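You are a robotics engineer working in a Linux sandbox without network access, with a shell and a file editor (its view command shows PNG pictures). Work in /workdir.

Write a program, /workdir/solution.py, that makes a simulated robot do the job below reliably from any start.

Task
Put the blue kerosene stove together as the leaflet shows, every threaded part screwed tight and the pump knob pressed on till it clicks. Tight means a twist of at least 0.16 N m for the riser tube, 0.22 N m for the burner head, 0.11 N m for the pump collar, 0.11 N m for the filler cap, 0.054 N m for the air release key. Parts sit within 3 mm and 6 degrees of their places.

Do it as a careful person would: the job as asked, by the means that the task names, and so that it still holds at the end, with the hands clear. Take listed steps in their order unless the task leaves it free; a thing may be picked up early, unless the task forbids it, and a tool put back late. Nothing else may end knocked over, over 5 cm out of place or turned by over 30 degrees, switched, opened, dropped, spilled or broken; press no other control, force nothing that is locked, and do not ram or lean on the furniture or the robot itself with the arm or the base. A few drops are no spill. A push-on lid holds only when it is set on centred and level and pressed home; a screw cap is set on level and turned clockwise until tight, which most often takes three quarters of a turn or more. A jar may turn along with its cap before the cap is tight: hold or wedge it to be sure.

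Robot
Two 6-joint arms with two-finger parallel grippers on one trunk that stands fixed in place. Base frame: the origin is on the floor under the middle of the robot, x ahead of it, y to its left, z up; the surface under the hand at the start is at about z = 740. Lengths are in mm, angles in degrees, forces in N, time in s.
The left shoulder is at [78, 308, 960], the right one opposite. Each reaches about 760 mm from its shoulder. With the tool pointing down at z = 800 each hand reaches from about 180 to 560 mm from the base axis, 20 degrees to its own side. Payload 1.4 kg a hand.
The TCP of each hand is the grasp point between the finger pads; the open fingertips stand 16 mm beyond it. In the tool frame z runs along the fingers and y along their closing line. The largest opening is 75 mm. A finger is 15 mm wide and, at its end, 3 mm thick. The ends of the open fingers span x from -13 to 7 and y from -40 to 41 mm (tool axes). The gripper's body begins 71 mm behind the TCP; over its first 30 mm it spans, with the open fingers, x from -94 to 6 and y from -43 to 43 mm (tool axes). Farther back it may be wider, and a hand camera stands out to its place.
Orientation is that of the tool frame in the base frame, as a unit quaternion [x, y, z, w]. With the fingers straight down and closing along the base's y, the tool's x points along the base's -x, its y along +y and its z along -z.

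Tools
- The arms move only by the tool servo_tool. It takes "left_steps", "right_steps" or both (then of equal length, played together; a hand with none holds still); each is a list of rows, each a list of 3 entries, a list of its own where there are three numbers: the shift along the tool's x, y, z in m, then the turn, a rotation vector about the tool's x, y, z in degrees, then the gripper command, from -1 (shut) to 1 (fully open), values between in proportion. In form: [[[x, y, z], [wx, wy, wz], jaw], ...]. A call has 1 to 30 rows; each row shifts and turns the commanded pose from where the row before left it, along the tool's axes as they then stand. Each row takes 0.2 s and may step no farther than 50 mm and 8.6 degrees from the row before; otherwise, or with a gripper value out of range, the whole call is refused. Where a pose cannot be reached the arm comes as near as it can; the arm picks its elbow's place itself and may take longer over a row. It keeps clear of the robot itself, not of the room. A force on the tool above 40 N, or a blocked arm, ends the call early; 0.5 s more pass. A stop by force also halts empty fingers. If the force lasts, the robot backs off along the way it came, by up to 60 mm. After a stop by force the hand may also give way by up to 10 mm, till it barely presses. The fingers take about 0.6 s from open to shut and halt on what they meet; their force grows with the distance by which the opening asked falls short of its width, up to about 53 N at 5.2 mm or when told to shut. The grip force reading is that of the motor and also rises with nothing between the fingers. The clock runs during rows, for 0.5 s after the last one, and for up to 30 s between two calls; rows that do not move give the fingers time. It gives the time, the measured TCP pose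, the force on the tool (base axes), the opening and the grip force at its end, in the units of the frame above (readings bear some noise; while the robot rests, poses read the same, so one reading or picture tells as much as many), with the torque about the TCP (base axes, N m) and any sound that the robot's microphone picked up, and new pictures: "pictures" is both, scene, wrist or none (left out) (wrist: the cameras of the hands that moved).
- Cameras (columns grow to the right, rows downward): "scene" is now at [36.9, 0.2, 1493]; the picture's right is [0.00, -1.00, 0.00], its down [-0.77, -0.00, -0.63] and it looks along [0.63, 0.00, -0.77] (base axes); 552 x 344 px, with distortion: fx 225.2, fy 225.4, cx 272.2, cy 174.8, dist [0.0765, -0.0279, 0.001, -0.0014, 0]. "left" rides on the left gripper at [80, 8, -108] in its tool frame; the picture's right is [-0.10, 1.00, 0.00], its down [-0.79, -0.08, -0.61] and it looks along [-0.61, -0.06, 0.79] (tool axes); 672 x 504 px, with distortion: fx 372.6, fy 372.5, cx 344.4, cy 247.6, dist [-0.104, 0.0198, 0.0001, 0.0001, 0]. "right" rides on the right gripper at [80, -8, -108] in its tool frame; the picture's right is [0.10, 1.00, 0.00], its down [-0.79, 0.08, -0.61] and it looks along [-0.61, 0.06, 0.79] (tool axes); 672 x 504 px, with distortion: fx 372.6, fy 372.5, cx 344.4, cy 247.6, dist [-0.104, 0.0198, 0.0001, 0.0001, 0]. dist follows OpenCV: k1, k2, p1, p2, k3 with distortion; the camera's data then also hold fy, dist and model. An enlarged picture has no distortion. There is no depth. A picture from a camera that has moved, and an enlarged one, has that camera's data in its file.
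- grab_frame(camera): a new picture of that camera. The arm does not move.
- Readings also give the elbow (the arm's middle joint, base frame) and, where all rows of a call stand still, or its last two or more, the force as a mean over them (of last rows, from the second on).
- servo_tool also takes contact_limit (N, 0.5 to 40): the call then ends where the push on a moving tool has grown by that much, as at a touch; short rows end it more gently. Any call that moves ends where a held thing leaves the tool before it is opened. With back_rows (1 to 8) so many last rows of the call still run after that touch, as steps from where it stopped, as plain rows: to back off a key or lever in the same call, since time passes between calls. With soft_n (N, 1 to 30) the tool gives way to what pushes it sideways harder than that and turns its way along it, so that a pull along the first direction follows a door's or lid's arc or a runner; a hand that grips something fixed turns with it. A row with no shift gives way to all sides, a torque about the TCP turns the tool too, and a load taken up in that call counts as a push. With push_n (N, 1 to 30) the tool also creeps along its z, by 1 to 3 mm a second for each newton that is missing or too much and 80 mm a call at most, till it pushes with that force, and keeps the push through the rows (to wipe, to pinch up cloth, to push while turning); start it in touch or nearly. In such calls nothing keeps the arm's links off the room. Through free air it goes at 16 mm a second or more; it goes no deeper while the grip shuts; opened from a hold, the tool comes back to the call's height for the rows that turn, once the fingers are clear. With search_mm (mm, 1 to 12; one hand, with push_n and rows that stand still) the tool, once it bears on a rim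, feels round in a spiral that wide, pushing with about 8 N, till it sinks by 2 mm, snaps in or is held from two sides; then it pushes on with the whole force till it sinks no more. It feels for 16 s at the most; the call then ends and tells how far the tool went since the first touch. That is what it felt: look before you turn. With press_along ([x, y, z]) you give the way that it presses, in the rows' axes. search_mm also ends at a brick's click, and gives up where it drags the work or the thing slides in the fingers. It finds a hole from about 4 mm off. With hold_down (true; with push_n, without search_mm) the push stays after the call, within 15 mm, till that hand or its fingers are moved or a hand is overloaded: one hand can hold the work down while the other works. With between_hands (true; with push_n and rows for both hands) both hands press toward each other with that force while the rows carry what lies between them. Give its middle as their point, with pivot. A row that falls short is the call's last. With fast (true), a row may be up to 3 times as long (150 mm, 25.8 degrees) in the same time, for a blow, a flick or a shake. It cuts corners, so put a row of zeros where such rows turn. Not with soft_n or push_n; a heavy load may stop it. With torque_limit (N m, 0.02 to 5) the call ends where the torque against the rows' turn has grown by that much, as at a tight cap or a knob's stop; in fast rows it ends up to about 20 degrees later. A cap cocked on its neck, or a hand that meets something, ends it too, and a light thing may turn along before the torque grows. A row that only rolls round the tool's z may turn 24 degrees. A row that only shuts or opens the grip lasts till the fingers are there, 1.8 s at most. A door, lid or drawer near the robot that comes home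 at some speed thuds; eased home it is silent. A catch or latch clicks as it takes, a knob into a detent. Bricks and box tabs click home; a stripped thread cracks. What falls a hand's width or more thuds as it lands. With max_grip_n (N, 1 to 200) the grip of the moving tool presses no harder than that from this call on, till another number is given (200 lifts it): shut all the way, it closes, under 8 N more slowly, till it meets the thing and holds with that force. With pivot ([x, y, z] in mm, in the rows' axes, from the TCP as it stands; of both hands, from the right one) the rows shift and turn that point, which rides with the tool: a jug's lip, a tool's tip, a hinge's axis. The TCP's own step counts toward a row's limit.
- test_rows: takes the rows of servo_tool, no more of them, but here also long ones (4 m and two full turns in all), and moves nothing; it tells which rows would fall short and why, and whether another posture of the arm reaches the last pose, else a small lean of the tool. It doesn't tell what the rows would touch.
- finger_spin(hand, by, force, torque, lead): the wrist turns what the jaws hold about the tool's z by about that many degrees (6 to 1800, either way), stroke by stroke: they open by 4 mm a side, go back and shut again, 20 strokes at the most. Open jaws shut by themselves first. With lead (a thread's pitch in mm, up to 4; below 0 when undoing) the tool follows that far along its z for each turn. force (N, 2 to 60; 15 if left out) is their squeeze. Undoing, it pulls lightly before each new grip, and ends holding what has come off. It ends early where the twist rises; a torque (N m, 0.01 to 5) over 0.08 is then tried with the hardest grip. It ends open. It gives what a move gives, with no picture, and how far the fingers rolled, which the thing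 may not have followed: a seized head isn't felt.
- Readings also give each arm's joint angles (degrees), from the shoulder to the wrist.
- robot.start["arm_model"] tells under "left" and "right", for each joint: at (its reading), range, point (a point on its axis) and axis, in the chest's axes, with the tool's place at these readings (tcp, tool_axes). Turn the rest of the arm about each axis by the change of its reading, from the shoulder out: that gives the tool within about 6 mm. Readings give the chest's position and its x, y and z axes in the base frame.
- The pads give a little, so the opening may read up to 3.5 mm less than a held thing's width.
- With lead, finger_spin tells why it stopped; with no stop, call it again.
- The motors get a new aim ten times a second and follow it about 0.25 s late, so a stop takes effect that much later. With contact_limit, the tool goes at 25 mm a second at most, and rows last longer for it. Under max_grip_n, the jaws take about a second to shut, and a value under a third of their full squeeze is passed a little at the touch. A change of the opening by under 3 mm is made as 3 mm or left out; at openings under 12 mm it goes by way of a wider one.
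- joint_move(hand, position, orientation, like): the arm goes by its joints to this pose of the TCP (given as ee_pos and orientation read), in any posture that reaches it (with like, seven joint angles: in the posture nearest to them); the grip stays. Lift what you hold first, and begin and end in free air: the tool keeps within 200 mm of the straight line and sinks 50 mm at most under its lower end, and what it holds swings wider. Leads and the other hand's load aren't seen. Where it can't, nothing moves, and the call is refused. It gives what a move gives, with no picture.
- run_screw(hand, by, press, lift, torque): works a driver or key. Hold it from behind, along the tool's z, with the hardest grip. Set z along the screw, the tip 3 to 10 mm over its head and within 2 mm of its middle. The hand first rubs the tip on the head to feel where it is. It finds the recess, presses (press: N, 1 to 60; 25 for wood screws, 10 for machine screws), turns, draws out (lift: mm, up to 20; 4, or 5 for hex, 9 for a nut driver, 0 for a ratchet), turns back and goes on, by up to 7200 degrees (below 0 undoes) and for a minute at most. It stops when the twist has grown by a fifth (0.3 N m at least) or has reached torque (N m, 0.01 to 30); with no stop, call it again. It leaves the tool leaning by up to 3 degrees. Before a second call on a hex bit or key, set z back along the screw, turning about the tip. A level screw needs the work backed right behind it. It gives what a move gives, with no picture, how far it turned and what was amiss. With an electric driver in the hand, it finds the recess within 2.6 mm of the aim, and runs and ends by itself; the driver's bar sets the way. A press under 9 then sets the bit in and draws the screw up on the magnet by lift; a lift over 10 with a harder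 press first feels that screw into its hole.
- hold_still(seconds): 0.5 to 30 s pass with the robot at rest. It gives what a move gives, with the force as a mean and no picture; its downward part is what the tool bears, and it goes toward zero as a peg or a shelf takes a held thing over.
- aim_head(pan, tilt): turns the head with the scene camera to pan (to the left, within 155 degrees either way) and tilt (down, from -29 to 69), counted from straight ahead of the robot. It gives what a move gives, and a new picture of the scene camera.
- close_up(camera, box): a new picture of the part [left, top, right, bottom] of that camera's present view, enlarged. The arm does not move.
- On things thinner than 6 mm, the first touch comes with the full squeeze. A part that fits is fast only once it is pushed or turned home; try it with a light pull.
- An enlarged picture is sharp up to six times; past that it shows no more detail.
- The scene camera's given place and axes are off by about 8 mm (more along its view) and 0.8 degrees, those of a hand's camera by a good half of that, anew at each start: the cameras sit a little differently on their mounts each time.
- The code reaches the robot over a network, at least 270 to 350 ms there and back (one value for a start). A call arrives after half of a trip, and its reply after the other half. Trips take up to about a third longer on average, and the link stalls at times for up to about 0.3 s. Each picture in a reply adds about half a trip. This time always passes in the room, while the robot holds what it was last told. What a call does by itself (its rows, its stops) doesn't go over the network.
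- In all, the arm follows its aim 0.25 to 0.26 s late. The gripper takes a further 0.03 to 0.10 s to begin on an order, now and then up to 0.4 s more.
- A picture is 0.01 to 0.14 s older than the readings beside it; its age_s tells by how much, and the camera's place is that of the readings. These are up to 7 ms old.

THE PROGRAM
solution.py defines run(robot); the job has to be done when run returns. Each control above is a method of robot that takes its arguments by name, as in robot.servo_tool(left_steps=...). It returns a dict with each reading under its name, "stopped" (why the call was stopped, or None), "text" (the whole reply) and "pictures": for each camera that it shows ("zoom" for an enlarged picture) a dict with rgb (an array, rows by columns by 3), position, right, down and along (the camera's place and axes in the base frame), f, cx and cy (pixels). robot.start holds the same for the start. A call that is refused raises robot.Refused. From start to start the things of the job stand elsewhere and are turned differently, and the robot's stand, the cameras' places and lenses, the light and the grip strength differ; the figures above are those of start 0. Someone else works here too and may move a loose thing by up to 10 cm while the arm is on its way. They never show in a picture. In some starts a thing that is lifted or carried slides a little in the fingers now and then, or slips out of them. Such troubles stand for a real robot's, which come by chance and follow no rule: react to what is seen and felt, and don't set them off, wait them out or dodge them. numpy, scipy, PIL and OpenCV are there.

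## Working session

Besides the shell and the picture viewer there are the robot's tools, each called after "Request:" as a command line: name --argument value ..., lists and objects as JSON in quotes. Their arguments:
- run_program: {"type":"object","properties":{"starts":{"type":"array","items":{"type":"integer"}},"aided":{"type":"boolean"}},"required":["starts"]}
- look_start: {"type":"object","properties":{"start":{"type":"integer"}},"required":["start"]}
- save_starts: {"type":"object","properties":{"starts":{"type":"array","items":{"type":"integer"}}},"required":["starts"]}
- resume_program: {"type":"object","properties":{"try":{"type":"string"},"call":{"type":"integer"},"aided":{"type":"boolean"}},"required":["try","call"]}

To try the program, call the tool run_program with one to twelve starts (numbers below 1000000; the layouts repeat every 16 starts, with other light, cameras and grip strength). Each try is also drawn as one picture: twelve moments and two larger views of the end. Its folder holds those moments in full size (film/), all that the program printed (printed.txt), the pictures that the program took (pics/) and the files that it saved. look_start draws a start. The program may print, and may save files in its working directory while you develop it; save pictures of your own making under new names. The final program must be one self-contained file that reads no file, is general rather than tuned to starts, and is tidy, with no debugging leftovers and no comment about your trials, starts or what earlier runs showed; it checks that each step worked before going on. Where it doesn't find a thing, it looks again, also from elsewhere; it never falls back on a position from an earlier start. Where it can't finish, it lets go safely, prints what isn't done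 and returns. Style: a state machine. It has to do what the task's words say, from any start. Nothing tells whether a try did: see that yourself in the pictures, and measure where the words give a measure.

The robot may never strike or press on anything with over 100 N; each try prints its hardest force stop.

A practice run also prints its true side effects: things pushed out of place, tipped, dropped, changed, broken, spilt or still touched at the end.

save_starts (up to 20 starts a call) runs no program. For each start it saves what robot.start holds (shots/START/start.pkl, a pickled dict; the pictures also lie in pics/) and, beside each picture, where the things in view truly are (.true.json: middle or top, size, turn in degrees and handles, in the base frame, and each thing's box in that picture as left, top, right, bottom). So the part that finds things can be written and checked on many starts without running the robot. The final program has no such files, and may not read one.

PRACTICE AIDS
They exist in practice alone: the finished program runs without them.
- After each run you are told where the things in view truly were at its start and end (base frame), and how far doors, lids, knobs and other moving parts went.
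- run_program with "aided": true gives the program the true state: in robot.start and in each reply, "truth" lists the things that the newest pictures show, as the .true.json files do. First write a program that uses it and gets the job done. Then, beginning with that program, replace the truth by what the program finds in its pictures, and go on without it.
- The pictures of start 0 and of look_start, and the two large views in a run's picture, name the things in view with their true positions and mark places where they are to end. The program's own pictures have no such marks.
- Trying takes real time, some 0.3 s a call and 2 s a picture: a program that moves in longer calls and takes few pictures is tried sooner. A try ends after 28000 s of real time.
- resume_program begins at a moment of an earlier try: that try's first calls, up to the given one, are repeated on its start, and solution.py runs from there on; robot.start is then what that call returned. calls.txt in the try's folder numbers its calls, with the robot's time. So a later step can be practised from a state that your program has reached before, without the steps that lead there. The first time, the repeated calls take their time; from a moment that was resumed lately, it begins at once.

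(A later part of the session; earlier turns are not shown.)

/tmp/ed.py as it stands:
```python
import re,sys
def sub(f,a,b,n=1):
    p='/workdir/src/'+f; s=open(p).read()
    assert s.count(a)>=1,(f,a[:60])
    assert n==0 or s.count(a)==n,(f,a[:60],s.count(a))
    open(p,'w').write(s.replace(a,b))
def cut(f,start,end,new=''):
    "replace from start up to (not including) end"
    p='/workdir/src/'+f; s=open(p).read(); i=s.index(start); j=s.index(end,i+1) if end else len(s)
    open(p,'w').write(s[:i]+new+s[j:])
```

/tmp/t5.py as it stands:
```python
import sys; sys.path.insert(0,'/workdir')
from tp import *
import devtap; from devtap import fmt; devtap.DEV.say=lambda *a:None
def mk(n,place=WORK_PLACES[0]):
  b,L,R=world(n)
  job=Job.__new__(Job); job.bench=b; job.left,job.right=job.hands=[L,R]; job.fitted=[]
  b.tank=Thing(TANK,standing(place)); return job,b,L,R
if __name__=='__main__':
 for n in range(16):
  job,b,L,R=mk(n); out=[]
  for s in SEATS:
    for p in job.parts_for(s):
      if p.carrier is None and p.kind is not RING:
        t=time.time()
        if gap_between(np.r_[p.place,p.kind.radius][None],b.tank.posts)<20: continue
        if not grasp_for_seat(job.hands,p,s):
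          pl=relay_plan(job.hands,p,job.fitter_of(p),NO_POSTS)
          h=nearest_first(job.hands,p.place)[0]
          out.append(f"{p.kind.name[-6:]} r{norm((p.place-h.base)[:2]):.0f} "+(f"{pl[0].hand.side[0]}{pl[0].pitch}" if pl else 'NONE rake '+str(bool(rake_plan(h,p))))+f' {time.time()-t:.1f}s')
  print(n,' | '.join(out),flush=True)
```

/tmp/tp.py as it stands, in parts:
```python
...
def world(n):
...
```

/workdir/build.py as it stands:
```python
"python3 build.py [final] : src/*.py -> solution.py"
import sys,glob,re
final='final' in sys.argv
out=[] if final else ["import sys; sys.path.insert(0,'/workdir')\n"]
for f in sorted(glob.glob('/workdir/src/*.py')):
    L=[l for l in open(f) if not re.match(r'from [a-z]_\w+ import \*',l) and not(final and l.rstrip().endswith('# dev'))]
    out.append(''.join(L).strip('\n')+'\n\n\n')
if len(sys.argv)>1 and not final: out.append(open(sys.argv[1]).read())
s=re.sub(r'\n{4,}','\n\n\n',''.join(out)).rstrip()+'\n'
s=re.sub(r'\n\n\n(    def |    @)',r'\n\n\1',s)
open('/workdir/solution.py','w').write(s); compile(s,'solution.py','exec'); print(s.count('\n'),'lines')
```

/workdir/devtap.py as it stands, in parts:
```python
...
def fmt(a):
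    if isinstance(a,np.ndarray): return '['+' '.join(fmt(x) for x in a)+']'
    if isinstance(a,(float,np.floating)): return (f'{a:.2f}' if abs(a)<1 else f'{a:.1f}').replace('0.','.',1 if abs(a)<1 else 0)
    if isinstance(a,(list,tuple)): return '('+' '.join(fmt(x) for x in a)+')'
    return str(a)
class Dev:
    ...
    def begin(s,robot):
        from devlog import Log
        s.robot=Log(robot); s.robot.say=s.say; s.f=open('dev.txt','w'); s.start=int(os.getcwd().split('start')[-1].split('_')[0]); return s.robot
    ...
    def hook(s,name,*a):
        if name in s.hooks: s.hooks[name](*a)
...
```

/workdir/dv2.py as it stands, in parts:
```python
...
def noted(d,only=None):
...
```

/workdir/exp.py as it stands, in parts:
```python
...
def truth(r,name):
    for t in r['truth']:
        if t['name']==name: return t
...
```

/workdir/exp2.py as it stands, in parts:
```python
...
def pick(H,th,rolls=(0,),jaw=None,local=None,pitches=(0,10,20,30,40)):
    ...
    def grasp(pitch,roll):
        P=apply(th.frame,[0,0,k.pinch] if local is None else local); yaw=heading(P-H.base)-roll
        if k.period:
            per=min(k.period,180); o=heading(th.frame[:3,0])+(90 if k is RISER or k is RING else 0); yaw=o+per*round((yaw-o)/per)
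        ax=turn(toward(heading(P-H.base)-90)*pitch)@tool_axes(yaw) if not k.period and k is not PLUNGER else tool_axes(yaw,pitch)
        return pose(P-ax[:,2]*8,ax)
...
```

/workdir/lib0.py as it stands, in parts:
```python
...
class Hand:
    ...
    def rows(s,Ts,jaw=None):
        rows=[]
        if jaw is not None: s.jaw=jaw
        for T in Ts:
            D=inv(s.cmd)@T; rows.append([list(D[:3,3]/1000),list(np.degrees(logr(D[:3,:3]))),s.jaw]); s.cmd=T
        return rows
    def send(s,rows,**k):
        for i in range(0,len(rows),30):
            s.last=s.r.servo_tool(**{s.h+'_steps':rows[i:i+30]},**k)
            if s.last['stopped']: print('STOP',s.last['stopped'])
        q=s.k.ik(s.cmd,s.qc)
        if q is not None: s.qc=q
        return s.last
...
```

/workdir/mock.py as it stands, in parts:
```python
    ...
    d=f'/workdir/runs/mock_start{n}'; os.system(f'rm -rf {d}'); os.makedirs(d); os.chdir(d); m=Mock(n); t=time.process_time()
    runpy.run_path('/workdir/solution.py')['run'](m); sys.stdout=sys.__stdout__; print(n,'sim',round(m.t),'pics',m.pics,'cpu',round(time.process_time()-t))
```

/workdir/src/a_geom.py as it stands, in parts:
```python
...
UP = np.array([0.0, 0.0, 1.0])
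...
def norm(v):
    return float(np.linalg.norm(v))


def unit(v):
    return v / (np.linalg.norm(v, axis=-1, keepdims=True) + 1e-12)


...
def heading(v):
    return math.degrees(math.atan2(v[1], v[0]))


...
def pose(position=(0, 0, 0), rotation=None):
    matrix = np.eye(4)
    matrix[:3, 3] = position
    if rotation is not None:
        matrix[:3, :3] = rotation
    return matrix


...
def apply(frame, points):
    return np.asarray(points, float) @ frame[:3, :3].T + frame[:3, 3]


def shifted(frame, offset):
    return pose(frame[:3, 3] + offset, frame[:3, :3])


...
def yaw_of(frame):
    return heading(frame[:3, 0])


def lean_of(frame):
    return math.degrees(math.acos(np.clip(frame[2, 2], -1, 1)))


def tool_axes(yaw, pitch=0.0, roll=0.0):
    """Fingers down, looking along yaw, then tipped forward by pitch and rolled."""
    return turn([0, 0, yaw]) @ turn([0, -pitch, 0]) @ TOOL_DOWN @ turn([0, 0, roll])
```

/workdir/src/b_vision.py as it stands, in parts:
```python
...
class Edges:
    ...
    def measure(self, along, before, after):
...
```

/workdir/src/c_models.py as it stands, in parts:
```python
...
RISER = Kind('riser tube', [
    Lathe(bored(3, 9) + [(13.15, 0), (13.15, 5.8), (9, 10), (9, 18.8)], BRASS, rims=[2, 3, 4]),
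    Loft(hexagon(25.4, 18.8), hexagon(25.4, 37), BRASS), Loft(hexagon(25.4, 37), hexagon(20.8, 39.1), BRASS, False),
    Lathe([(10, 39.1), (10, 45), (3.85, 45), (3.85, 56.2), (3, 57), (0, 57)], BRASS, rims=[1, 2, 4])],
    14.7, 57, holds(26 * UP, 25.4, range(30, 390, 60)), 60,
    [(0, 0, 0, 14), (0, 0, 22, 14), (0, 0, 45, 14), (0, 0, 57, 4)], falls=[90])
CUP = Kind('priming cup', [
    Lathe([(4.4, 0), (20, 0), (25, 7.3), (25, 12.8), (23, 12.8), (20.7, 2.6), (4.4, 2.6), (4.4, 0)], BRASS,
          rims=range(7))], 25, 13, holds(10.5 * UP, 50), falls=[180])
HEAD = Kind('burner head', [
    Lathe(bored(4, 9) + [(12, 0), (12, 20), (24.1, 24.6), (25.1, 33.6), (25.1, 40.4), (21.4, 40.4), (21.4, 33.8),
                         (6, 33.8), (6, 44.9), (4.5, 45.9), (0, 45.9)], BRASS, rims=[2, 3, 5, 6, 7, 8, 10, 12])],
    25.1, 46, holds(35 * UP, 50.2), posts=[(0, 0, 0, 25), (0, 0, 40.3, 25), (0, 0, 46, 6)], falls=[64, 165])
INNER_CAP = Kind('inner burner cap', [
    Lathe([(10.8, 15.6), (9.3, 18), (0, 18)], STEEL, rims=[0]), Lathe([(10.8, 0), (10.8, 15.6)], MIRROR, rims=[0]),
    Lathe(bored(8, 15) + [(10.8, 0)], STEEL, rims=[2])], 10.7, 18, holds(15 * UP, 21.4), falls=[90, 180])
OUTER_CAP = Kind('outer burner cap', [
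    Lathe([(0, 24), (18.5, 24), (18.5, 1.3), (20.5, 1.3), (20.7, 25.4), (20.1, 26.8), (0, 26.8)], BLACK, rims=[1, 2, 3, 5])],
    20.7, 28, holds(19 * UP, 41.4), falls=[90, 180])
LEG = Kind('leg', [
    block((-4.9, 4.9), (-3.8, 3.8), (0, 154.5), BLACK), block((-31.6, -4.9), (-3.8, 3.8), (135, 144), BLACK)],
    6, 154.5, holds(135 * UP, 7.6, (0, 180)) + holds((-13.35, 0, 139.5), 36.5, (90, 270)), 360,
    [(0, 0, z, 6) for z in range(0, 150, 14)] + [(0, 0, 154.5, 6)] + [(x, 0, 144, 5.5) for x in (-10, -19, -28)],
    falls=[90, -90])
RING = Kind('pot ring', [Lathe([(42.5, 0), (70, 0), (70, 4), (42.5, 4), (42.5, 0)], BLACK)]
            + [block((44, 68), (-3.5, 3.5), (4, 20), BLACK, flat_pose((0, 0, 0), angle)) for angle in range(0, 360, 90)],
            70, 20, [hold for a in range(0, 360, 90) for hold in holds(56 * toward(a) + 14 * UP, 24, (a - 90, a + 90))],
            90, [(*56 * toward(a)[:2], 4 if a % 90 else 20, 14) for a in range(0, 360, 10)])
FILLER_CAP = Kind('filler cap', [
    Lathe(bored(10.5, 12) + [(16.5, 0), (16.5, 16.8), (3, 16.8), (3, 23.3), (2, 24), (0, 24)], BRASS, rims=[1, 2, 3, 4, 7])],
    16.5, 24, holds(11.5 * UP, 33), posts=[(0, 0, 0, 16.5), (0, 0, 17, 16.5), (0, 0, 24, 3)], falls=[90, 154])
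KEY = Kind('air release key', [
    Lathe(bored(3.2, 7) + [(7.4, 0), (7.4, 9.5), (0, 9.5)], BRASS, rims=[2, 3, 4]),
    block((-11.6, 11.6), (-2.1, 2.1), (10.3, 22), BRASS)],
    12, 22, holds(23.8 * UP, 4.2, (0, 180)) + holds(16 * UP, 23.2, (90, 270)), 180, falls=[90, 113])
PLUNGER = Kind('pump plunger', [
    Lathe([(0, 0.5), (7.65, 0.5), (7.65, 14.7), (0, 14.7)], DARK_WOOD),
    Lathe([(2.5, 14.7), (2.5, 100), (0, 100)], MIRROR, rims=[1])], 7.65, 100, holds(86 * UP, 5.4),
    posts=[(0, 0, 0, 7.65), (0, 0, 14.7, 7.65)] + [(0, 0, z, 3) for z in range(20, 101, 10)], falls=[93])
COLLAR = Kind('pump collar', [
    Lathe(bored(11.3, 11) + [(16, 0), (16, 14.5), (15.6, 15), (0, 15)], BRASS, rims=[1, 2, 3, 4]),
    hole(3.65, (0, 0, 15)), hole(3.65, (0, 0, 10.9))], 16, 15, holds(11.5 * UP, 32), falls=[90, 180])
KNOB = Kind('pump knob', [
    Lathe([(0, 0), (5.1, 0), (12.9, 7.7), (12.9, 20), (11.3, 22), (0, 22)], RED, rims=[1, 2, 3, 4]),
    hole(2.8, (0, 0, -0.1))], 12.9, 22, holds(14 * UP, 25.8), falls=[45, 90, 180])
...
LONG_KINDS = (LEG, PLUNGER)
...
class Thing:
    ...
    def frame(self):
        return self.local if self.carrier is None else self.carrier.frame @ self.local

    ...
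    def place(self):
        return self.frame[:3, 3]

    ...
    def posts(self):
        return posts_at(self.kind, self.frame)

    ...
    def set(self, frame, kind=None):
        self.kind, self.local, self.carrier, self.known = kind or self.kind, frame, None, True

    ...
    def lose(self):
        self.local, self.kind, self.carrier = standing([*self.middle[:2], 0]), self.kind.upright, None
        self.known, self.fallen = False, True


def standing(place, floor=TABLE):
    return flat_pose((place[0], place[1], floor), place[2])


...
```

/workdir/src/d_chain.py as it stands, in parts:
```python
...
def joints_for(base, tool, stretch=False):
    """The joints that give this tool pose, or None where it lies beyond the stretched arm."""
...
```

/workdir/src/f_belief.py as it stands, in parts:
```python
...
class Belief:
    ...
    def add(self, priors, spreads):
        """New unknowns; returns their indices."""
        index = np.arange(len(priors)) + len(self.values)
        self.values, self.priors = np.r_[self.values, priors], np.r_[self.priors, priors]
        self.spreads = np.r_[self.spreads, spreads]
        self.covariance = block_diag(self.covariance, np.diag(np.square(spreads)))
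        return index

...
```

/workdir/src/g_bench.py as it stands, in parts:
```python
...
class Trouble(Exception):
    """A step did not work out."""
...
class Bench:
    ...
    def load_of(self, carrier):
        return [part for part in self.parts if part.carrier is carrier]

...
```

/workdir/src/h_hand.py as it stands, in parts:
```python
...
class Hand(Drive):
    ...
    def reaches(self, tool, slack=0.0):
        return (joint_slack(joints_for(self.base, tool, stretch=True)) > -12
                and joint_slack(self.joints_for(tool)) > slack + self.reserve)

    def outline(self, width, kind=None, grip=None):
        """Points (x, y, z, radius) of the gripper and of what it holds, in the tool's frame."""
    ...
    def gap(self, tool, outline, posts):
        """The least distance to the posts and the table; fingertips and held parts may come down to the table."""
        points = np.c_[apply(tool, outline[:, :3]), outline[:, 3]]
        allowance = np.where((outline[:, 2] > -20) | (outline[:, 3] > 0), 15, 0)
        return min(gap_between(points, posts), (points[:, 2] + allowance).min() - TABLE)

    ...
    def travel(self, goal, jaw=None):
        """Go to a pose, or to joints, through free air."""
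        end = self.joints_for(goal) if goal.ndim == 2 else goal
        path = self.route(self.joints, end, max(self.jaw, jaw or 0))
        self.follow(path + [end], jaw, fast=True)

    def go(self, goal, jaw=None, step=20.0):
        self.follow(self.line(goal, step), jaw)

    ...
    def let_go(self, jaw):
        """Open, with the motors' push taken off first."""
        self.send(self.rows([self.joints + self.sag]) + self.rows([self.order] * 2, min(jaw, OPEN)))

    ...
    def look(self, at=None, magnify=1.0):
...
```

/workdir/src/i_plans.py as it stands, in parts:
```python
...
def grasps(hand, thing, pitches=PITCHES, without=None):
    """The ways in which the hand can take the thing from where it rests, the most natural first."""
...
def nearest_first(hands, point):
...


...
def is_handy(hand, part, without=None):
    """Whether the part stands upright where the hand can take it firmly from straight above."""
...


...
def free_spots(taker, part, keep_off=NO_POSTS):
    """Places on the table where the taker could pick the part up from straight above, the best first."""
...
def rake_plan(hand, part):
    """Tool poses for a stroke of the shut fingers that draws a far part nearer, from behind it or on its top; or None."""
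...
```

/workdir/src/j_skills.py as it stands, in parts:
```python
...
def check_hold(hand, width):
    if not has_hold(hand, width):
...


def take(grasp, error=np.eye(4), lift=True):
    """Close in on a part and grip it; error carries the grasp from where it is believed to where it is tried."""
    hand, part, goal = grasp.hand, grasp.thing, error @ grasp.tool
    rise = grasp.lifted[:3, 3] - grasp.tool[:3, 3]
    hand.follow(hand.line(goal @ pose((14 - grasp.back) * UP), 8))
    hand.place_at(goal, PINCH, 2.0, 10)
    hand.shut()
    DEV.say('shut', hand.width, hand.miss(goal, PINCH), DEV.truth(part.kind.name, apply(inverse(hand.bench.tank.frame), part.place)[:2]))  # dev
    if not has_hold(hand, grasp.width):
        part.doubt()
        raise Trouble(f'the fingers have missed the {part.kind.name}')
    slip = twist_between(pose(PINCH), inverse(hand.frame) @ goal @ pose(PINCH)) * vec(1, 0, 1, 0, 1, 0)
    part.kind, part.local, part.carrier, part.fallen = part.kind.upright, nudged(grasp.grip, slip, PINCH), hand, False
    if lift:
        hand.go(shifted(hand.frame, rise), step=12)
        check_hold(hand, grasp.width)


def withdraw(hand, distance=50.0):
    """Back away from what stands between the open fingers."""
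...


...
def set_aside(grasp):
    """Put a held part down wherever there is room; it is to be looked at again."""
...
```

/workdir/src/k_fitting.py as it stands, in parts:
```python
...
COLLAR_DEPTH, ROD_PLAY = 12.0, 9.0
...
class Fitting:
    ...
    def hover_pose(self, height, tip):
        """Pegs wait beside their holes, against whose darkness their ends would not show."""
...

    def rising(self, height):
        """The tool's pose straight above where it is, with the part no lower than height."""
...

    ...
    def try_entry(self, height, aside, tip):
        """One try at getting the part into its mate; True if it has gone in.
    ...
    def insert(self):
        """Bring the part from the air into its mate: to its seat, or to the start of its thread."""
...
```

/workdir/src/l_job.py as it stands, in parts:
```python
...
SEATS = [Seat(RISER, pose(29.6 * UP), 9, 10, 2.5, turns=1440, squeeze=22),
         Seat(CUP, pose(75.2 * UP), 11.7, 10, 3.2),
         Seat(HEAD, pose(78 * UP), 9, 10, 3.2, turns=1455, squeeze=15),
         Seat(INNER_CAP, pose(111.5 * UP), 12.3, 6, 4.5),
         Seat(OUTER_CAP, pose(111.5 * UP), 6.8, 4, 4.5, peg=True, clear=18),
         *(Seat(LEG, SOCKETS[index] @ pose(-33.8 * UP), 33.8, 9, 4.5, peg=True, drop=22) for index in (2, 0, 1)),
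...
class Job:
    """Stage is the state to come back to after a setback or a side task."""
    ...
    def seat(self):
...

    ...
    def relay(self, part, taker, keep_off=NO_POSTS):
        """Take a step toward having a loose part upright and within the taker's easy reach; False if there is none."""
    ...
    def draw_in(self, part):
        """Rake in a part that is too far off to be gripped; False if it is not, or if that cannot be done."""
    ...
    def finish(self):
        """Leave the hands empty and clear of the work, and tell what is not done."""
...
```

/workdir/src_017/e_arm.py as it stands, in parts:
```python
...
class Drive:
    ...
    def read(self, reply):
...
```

```bash
cd /workdir && awk '{t=$1+0} (t>=960 && t<=1060) || (t>=1144 && t<=1185) || (t>=1330 && t<=1360)' runs/mock_start3/dev.txt | grep -v "sight tank\|wrist\|land \|shove\|STATE res\|STATE rec" | cut -c1-150 | head -90
```

```text
962s c509 p100 adopt ((se key 0 .97 0))
962s c509 p100 align air release key .01
962s c509 p100 sight air release key 6.0 [-.11 .04 -.09 .01 -.01 .05] 1.0 39
962s c509 p100 before right air release key 0 18.3 [-.42 .13 .00 .00 .00 .06]
966s c511 p100 place_at ([.19 .24 -.01])
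967s c512 p100 shut 2.7 [.19 .24 -.01] -
969s c513 p100 STATE insert
969s c513 p100 tip 7 0 [-.88 -.47 .00] [27.6 13.8 106.2 53.0 .08 3.7] (-105 75)
972s c516 p102 in hand [.29 .30 2.6 .13 .19 -.15] 1.0 .63 68
972s c516 p102 measured [1.00 .14 22.4] 7.2 2.7 -
972s c516 p102 try 0
986s c524 p102  landed [-3.4 -2.0 3.2] 5.5 2.7 -
996s c529 p102  settled [-3.6 -1.7 3.2] 9.9 2.7 -
998s c530 p102  upright [-3.1 .95 3.2] 1.1 2.7 -
998s c530 p102  VERDICT air release key True truly False
998s c530 p102 STATE screw
1000s c531 p102  stroke 62 h 3.2 tw 0.16 lag [0. 0. 0.] [-.86 -.72 3.3] 1.2 2.7 -
1003s c532 p102  stroke 75 h 3.1 tw 0.10 lag [0. 0. 0.] [-4.1 1.8 2.1] 1.2 .00 -
1003s c532 p102 SETBACK Trouble('the fingers have lost the air release key')
1009s c536 p102 STATE check
1009s c538 p104 SITS air release key [.31 -1.0 -1.4 1.2 .48 11.8] .67 12 -
1009s c538 p104 SITS air release key [-.33 .10 -1.9 -.19 -.27 25.1] .75 12 -
1009s c538 p104 SITS air release key [2.5 -1.8 4.4 2.0 4.1 -27.9] .68 47 -
1009s c538 p104 SITS air release key [-1.4 2.3 -.81 -3.6 .40 55.0] .62 32 -
1009s c538 p104 SITS air release key [.89 -.31 4.6 -.49 -.58 -63.9] .84 44 -
1014s c541 p106 SITS air release key [-.46 .94 4.4 -1.2 -.56 .94] .12 40 -
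1014s c541 p106 SITS air release key [-.61 .59 4.8 -.50 -.47 23.1] .13 47 -
1014s c541 p106 SITS air release key [-.71 -1.3 -2.2 .63 -.17 -48.2] .45 20 -
1014s c541 p106 SITS air release key [.57 .57 .07 -.23 .71 59.6] .08 25 -
1014s c541 p106 SITS air release key [.74 -.14 -1.9 -.99 -.84 -62.5] .44 18 -
1014s c541 p106 SITS air release key [.54 .11 -.90 -.79 .56 112.3] .43 30 -
1014s c541 p106 SITS air release key [.50 .41 7.2 -.15 -.78 .68] .14 43 -
1018s c544 p108 SITS air release key [-.09 -.02 -.27 .15 -.31 -3.7] .08 24 -
1018s c544 p108 SITS air release key [.63 -.15 -1.7 1.3 1.6 43.1] .50 18 -
1018s c544 p108 SITS air release key [.54 -.11 -.04 -.06 .95 -41.9] .24 29 -
1018s c544 p108 SITS air release key [.77 -.09 -.26 -.04 -.13 65.6] .52 23 -
1018s c544 p108 SITS air release key [2.4 -.13 3.9 -1.6 1.5 -67.6] .69 32 -
1018s c544 p108 SITS air release key [.54 .43 2.3 -.93 .72 85.3] .60 40 -
1018s c544 p108 SITS air release key [-.29 .27 9.0 -.12 .30 -2.0] .07 45 -
1018s c544 p108 STATE take_again
1025s c548 p109 place_at ([.07 .58 .11])
1026s c549 p109 shut 2.7 [3.8 -3.7 -2.8] -
1026s c549 p109 tip 7 0 [-.89 -.47 .00] [21.1 7.4 113.3 52.4 .70 64.9] (-172.6 7.4)
1026s c549 p109 STATE screw
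1029s c550 p109  stroke 85 h 0.0 tw 0.12 lag [0. 0. 0.] [-.99 -2.1 2.7] .44 2.7 -
1034s c551 p109  stroke 147 h -0.0 tw 0.07 lag [-0.5  0.  -1.6] [4.2 2.5 -2.3] .90 .00 -
1034s c551 p109 SETBACK Trouble('the fingers have lost the air release key')
1040s c555 p109 STATE check
1040s c557 p111 SITS air release key [.49 1.8 1.6 -3.4 .29 -2.8] .78 37 -
1040s c557 p111 STATE take_again
1048s c561 p112 place_at ([-.04 .31 .07])
1050s c562 p112 shut .00 [-.04 .31 .07] -
1050s c562 p112 SETBACK Trouble('the fingers have missed the air release key')
1055s c566 p112 STATE check
1055s c568 p114 SITS air release key [-.07 1.4 2.6 .86 1.2 -19.4] .12 42 -
1055s c568 p114 SITS air release key [.15 .87 2.6 -.55 1.3 18.3] .00 38 -
1055s c568 p114 SITS air release key [.26 .58 2.3 -1.5 -2.8 -51.5] .23 43 -
1055s c568 p114 SITS air release key [.06 .14 2.1 1.4 3.2 76.4] .44 41 -
1055s c568 p114 SITS air release key [-.97 1.1 -.87 .00 -3.6 -67.8] .44 41 -
1055s c568 p114 SITS air release key [-.07 .42 -.27 2.3 5.4 92.0] .44 32 -
1055s c568 p114 SITS air release key [-.18 .05 6.1 -.82 -.11 -15.8] .12 49 -
1060s c571 p116 SITS air release key [-.30 -.28 -.09 .47 -.43 -19.5] .38 42 -
1060s c571 p116 SITS air release key [-1.6 -2.7 -.60 4.1 -1.2 5.1] .77 31 -
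1060s c571 p116 STATE take_again
1144s c629 p132 adopt ((lunger 93 .81 3))
1144s c630 p133 align pump plunger -2.9
1144s c630 p133 recognise pump plunger 93 ((0 0 .83 .12 -46) (93 120 .94 .79 47)) -
1144s c630 p133 STATE fetch
1144s c630 p133 ===== pump plunger
1149s c632 p134 adopt ((lunger 93 .93 2))
1149s c632 p134 align pump plunger -1.2
1149s c632 p134 sight pump plunger 6.0 [-.03 .04 -.17 .00 .01 -.00] 1.0 14
1149s c632 p134 before left pump plunger -24 -65.6 [.14 .06 .00 .00 .00 -.19]
1154s c634 p134 place_at ([1.7 .24 .52])
1155s c635 p134 shut 3.9 [1.7 .24 .52] -
1169s c641 p134 stood [-8.9 -3.1 .20 .44 -1.3 -.34] -
1171s c642 p134 STATE insert
1171s c642 p134 tip 8 0 [-.61 .79 .00] [-52.8 30.9 79.3 26.8 .98 -1.3] (-30 30)
1177s c645 p136 in hand [.25 -2.6 3.0 .17 -.53 -.64] 1.0 .82 82
1177s c645 p136 measured [-15.2 -19.6 80.2] 9.6 3.9 -
1177s c645 p136 try 0
1337s c738 p151  settled [-3.4 -1.4 6.9] 10.6 30.5 -
1340s c739 p151  upright [-3.1 .67 6.9] .98 30.5 -
1340s c739 p151  VERDICT pump collar True truly False
1340s c739 p151 STATE screw
1342s c740 p151  stroke 105 h 6.9 tw 0.18 lag [0. 0. 0.] [-.32 -.15 6.9] 1.4 30.5 -
1350s c742 p151  stroke 316 h 6.6 tw 0.08 lag [0. 0. 0.] [-4.5 1.7 4.9] 1.3 .00 -
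1350s c742 p151 SETBACK Trouble('the fingers have lost the pump collar')
1356s c746 p151 STATE check
1356s c748 p153 SITS pump collar [-.58 1.4 .64 -.61 -.83 2.8] .06 174 -
```

```bash
cd /workdir && cat > xp4.py <<'EOF'
import traceback, devlog, os
PLAN={402:'B',407:'B',409:'B',413:'B', 403:'FP',405:'FP',412:'FP', 400:'Ll',410:'lL', 415:'T',431:'T',406:'T', 4:'BFP',15:'T',0:'Ll'}
SUB=dict(B=SEATS[:5],L=SEATS[5:9],F=SEATS[9:11],P=SEATS[11:],l=SEATS[11:12],T=[])
done=set()
def trials(f):
    if id(f.seat) in done or 'l' in PLAN[DEV.start]: return
    done.add(id(f.seat)); k=f.seat.kind; sg=1 if DEV.start%4<2 else -1; t=f.seat.tip; base=f.tip
    L={RISER:[(tp,a,b) for a,b in ((0,0),(0,1.8),(0,-1.8),(-2*sg,0)) for tp in (10,6,14)],
       CUP:[(10,0,0),(6,0,0),(14,0,1.8*sg),(10,0,-1.8*sg)], HEAD:[(10,0,0),(6,0,0),(14,0,0),(6,0,1.8*sg),(10,0,-1.8*sg),(14,0,1.8*sg)],
       INNER_CAP:[(6,0,2*sg),(10,0,-2*sg)],OUTER_CAP:[(4,0,2*sg),(7,0,-2*sg)],
       FILLER_CAP:[(5,0,1.8*sg),(8,0,-1.8*sg),(5,-2*sg,0)],KEY:[(7,0,0),(11,0,0),(7,0,1.5*sg),(11,0,-1.5*sg),(7,-2*sg,0)],
       PLUNGER:[(8,0,2*sg),(8,0,-2*sg)],COLLAR:[(6,0,1.5*sg),(6,0,0),(9,0,-1.5*sg)],KNOB:[(10,0,0),(6,0,0),(10,0,1.5*sg),(6,0,-1.5*sg)]}.get(k,[])
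    h=f.seat.clear-COLLAR_DEPTH if k is COLLAR else f.seat.entry; f.press_home=lambda:True
    try:
        for n,(tp,a,b) in enumerate(L):
            if n and n%3==0:
                f.hand.go(f.rising(f.seat.clear+12),step=6); f.hand.go(f.hover_pose(f.seat.clear,base),step=10); f.measure()
            tp=tp*base/t if t else 0
            if not f.hand.reaches(f.tool(h,tip=tp),0): continue
            DEV.say('TRIAL',k.name,tp,a,b); f.try_entry(h,a*f.way+b*np.cross(UP,f.way),tp)
    finally: del f.press_home
    if L: f.hand.go(f.rising(f.seat.clear+12),step=6); f.hand.go(f.hover_pose(f.seat.clear,base),step=10); f.measure(); DEV.say('REAL')
def verdict(f,v): DEV.say(' VERDICT',f.name,bool(v),DEV.truth(f.name,f.seat.local[:2,3]),f.seat.local[:3,3])
DROPS={400:[(LEG,0,0),(LEG,0,0),(LEG,25,14),None,(LEG,60,90),None,None,None,(PLUNGER,0,0),(PLUNGER,0,0)],410:[(PLUNGER,0,0),(PLUNGER,30,70),None,(LEG,0,0),(LEG,8,5),None,(LEG,0,0),None,(LEG,40,40)],0:[(LEG,0,0),(LEG,60,90)]}
def taken(grasp):
    L=DROPS.get(DEV.start); hand=grasp.hand
    if not L or grasp.thing.kind not in LONG_KINDS or grasp.carrier is not hand.bench.rack: return
    d=L.pop(0)
    if d and d[0] is grasp.thing.kind:
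        DEV.say('DROP',d[0].name,d[1:])
        if d[1]: hand.go(shifted(hand.frame,d[1]*UP+d[2]*unit((hand.bench.tank.place-hand.frame[:3,3])*(1,1,0))),step=12)
        hand.send(hand.rows([hand.order]*4,grasp.width+8)); hand.send(hand.rows([hand.order]*2,0)); hand.look(); DEV.say('DROPPED',DEV.truth(d[0].name))
        raise Trouble('dropped')
def steps(job,state,until):
    for _ in range(40):
        if state is None or state==until: return
        DEV.say('STATE',state.__name__)
        try: state=state()
        except (Trouble,job.robot.Refused) as t:
            DEV.say('SETBACK',repr(t)[:150]); job.setbacks+=1; state=job.recover if job.setbacks<6 else None
def topple(job,part,flip):
    hand=nearest_first(job.hands,part.place)[0]
    g=next(iter(grasps(hand,part,(-36,))+grasps(hand,part,(-20,))+grasps(hand,part,(0,))),None)
    if not g: return
    if not job.pick(g): return topple(job,part,flip)
    for spot in free_spots(hand,part)[:90:3]:
        if norm((spot-hand.base)[:2])<340: continue
        for pitch in ((85,75,60) if flip else (g.pitch+75,45)):
            tool=pose(spot+(75 if pitch>62 else 45)*UP,tool_axes(heading(spot-hand.base),pitch,0))
            tool=next((t for t in (tool,shifted(tool,25*UP),shifted(tool,45*UP)) if hand.reaches(t,1) and hand.gap(t,hand.outline(75),hand.bench.posts([part]))>8),None)
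            if tool is not None:
                hand.travel(tool); DEV.say('TOPPLE',part.kind.name,round(lean_of(part.frame)),part.place); part.lose(); hand.let_go(75); withdraw(hand); return
    set_aside(g)
def turn_over(job):
    steps(job,job.survey,job.clear_way); job.hauls=1
    order=[RISER,OUTER_CAP,COLLAR,HEAD,KEY,KNOB,INNER_CAP,CUP,FILLER_CAP]; n=DEV.start%3*3; order=order[n:]+order[:n]
    todo=[(k,None) for k in ((OUTER_CAP,KNOB) if DEV.start%16==15 else ())]+[(k,(i+DEV.start)%2 or k is CUP) for i,k in enumerate(order)]+[(k,(i+DEV.start+1)%2) for i,k in enumerate(order)]
    for k,flip in todo:
        part=next(p for p in job.bench.parts if p.kind.upright is k); job.moves.clear(); state=dict(flip=flip)
        def right():
            if not part.known: return job.search
            if job.moves[part]<5 and (part.kind.angle or not is_handy(nearest_first(job.hands,part.place)[0],part)):
                if job.relay(part,nearest_first(job.hands,part.place)[0]) or job.draw_in(part): return job.resume
            if state['flip'] is not None and not part.kind.angle:
                f,state['flip']=state['flip'],None; topple(job,part,f); job.moves.clear(); return job.resume
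            DEV.say('RESULT',k.name,part.kind.angle,DEV.truth(k.name))
        DEV.say('=====',k.name,flip); job.begin(right); steps(job,right,None)
        for p in job.bench.missing: job.bench.parts.remove(p) if p is part else None
def run(robot):
    global MOST_SETBACKS
    devlog.Log.limit=1300 if 'mock' not in os.getcwd() else 2400; robot=DEV.begin(robot); job=Job(robot)
    DEV.hooks.update(trials=trials,verdict=verdict,taken=taken)
    MOST_SETBACKS=6; groups=[SUB[g] for g in PLAN[DEV.start]]
    job.seats=[s for g in groups for s in g]
    for _ in range(4):
        try:
            try: job.run() if job.seats else turn_over(job)
            except Exception: DEV.say(traceback.format_exc())
            job.finish()
        except devlog.Cut: DEV.say('CUT'); break
        except Exception: DEV.say(traceback.format_exc())
        if not job.seats or job.stage not in (job.fetch,job.check): break
        bad=[job.seat] if job.seat.kind is LEG else next(g for g in groups if job.seat in g); DEV.say('SKIP',job.seat.kind.name)
        for p in job.bench.load_of(None):
            if p.fallen or not p.known or p.kind.angle: job.bench.parts.remove(p)
        job.seats=[s for s in job.seats if s not in bad and (s.kind is not RING or job.seat.kind is not LEG)]; job.setbacks=0; job.stage=job.fetch
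EOF
python3 - <<'EOF'
from ed import *
sub('j_skills.py',"        hand.go(shifted(hand.frame, rise), step=12)\n        check_hold(hand, grasp.width)\n","        hand.go(shifted(hand.frame, rise), step=12)\n        check_hold(hand, grasp.width)\n        DEV.hook('taken', grasp)  # dev\n")
s=open('/workdir/mock.py').read()
s=s.replace("'cpu',round(time.process_time()-t))","'cpu',round(time.process_time()-t),'MB',__import__('resource').getrusage(0).ru_maxrss//1000)")
open('/workdir/mock.py','w').write(s)
EOF
python3 build.py xp4.py; export OMP_NUM_THREADS=1 OPENBLAS_NUM_THREADS=1; (timeout 550 python3 mock.py 15 > /tmp/m15.txt 2>&1 & (timeout 550 python3 mock.py 4 > /tmp/m4.txt 2>&1 ;  timeout 200 python3 mock.py 0 > /tmp/m0.txt 2>&1 ); wait); for n in 15 4 0; do uniq /tmp/m$n.txt; grep -E "RESULT|TOPPLE|DROP|Error|File|SKIP|CUT" runs/mock_start$n/dev.txt | cut -c1-130 | head -40; done; grep -c TRIAL runs/mock_start4/dev.txt
```

```text
2888 lines
The stove is put together.
15 sim 1015 pics 133 cpu 118 MB 813
62s c36 p17 RESULT outer burner cap 0 -
87s c49 p22 RESULT pump knob 0 -
107s c57 p23 TOPPLE riser tube 113 [407.7 -82.5 876.8]
139s c75 p27 RESULT riser tube 0 -
156s c83 p28 TOPPLE outer burner cap 77 [416.4 -578.8 779.2]
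190s c104 p34 RESULT outer burner cap 0 -
209s c111 p35 TOPPLE pump collar 113 [475.4 -171.4 851.5]
243s c132 p41 RESULT pump collar 0 -
260s c140 p42 TOPPLE burner head 77 [425.4 -431.1 775.1]
290s c158 p46 RESULT burner head 0 -
307s c165 p47 TOPPLE air release key 98 [518.2 -451.2 837.1]
364s c199 p56 RESULT air release key 0 -
370s c203 p58 RESULT pump knob 0 -
389s c211 p59 TOPPLE inner burner cap 113 [396.3 33.4 850.7]
430s c233 p65 RESULT inner burner cap 0 -
452s c242 p66 TOPPLE priming cup 113 [460.5 -336.2 870.3]
488s c262 p72 RESULT priming cup 0 -
508s c271 p73 TOPPLE filler cap 97 [383.3 465.4 788.9]
542s c292 p79 RESULT filler cap 0 -
564s c301 p80 TOPPLE riser tube 77 [378.4 -48.7 777.8]
603s c320 p84 RESULT riser tube 0 -
626s c329 p85 TOPPLE outer burner cap 113 [414.5 -576.3 852.9]
662s c350 p91 RESULT outer burner cap 0 -
680s c358 p92 TOPPLE pump collar 77 [461.2 -152.3 780.9]
714s c379 p98 RESULT pump collar 0 -
730s c386 p99 TOPPLE burner head 98 [425.2 -449.8 793.2]
761s c404 p103 RESULT burner head 0 -
779s c412 p104 TOPPLE air release key 76 [492.1 -464.2 778.0]
834s c445 p113 RESULT air release key 0 -
840s c449 p115 RESULT pump knob 0 -
864s c458 p116 TOPPLE inner burner cap 77 [434.9 48.4 779.7]
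898s c479 p122 RESULT inner burner cap 0 -
921s c488 p123 TOPPLE priming cup 113 [445.3 -351.8 870.6]
956s c509 p129 RESULT priming cup 0 -
976s c518 p130 TOPPLE filler cap 77 [398.0 512.0 780.9]
1009s c539 p136 RESULT filler cap 0 -
The stove is put together.
4 sim 1847 pics 108 cpu 107 MB 876
Setback: the leg has slipped in the fingers
Setback: the fingers have missed the leg
Setback: the leg is not where it seemed to be
Setback: the leg is not where it was
Setback: the leg is not where it seemed to be
Setback: the leg is not where it was
Not done: leg, leg, leg, pot ring, pump plunger
Setback: the leg has slipped in the fingers
The stove is put together.
0 sim 361 pics 69 cpu 149 MB 776
116s c65 p25 DROP leg (0 0)
210s c136 p55 SKIP leg
221s c142 p56 DROP leg (60 90)
43
```

```bash
cd /workdir && cat > /tmp/v2.py <<'EOF'
import sys; sys.path.insert(0,'/workdir')
from dv2 import *
V=noted('mock_start15',[18,19,22])
for v in V.values(): print([(t.kind.name[-6:],t.place[:2].round()) for t in v.things if t.place[1]<-200])
EOF
python3 /tmp/v2.py
```

```text
[('r head', array([ 437., -423.])), ('ng cup', array([ 446., -309.])), ('collar', array([ 538., -338.])), ('se key', array([ 542., -413.])), ('er cap', array([ 508., -273.])), ('er cap', array([ 403., -534.])), ('p knob', array([ 798., -307.]))]
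[('r head', array([ 437., -423.])), ('ng cup', array([ 446., -309.])), ('collar', array([ 538., -338.])), ('se key', array([ 542., -413.])), ('er cap', array([ 508., -273.])), ('er cap', array([ 403., -534.]))]
[('r head', array([ 437., -423.])), ('ng cup', array([ 446., -309.])), ('collar', array([ 538., -338.])), ('se key', array([ 542., -413.])), ('er cap', array([ 508., -273.])), ('er cap', array([ 403., -534.])), ('p knob', array([ 785., -298.]))]
```

```bash
cd /workdir && cat > /tmp/t9.py <<'EOF'
import sys; sys.path[:0]=['/workdir','/tmp']
from t5 import *
b,L,R=world(15)
p=next(p for p in b.parts if p.kind is KNOB)
next(p for p in b.parts if p.kind is OUTER_CAP).known=False
for pos in ((798,-307),(785,-298),(770,-290),(750,-280)):
    p.set(standing([*pos,0])); s=rake_plan(R,p)
    print(pos,len(grasps(R,p)),s and (fmt(apply(s[1],15.5*UP)-p.place),fmt(R.joints_for(s[1]))))
print(b.tank.place,yaw_of(b.tank.frame))
EOF
python3 /tmp/t9.py; grep -n "stroke = rake_plan" -A5 src/l_job.py;  awk '{t=$1+0} (t>=364 && t<=371)' runs/mock_start15/dev.txt | cut -c1-170
```

```text
(798, -307) 0 None
(785, -298) 0 None
(770, -290) 0 None
(750, -280) 0 ('[12.9 .38 12.0]', '[1.7 77.8 45.4 .74 .00 -.00]')
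[601.  13. 740.] -85.0
128:        stroke = rake_plan(hand, part)
129-        if stroke:
130-            rake(hand, stroke)
131-            part.lose()
132-        return bool(stroke)
133-
364s c198 p55 adopt ((se key 0 .96 2) (er cap 0 .99 2))
364s c199 p56 recognise air release key 0 ((0 150 .98 .71 56)) -
364s c199 p56 STATE resume
364s c199 p56 STATE right
364s c199 p56 RESULT air release key 0 -
364s c199 p56 ===== pump knob False
364s c199 p56 STATE right
368s c201 p57 adopt ((p knob 0 .96 3))
368s c201 p57 sight pump knob 6.0 [.19 -.33 -.05 .03 -.03 -.03] 1.0 42
368s c201 p57 STATE resume
368s c201 p57 STATE right
370s c203 p58 adopt ((p knob 0 .97 3))
370s c203 p58 sight pump knob 6.0 [-.10 -.13 .13 .03 -.05 -.02] 1.0 40
370s c203 p58 RESULT pump knob 0 -
370s c203 p58 ===== inner burner cap 1
370s c203 p58 STATE right
370s c203 p58 tight route -4
```

```bash
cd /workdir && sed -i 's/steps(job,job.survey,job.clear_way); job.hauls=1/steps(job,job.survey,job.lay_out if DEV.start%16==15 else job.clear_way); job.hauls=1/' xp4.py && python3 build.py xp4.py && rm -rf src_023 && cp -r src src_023
```

```text
2888 lines
```

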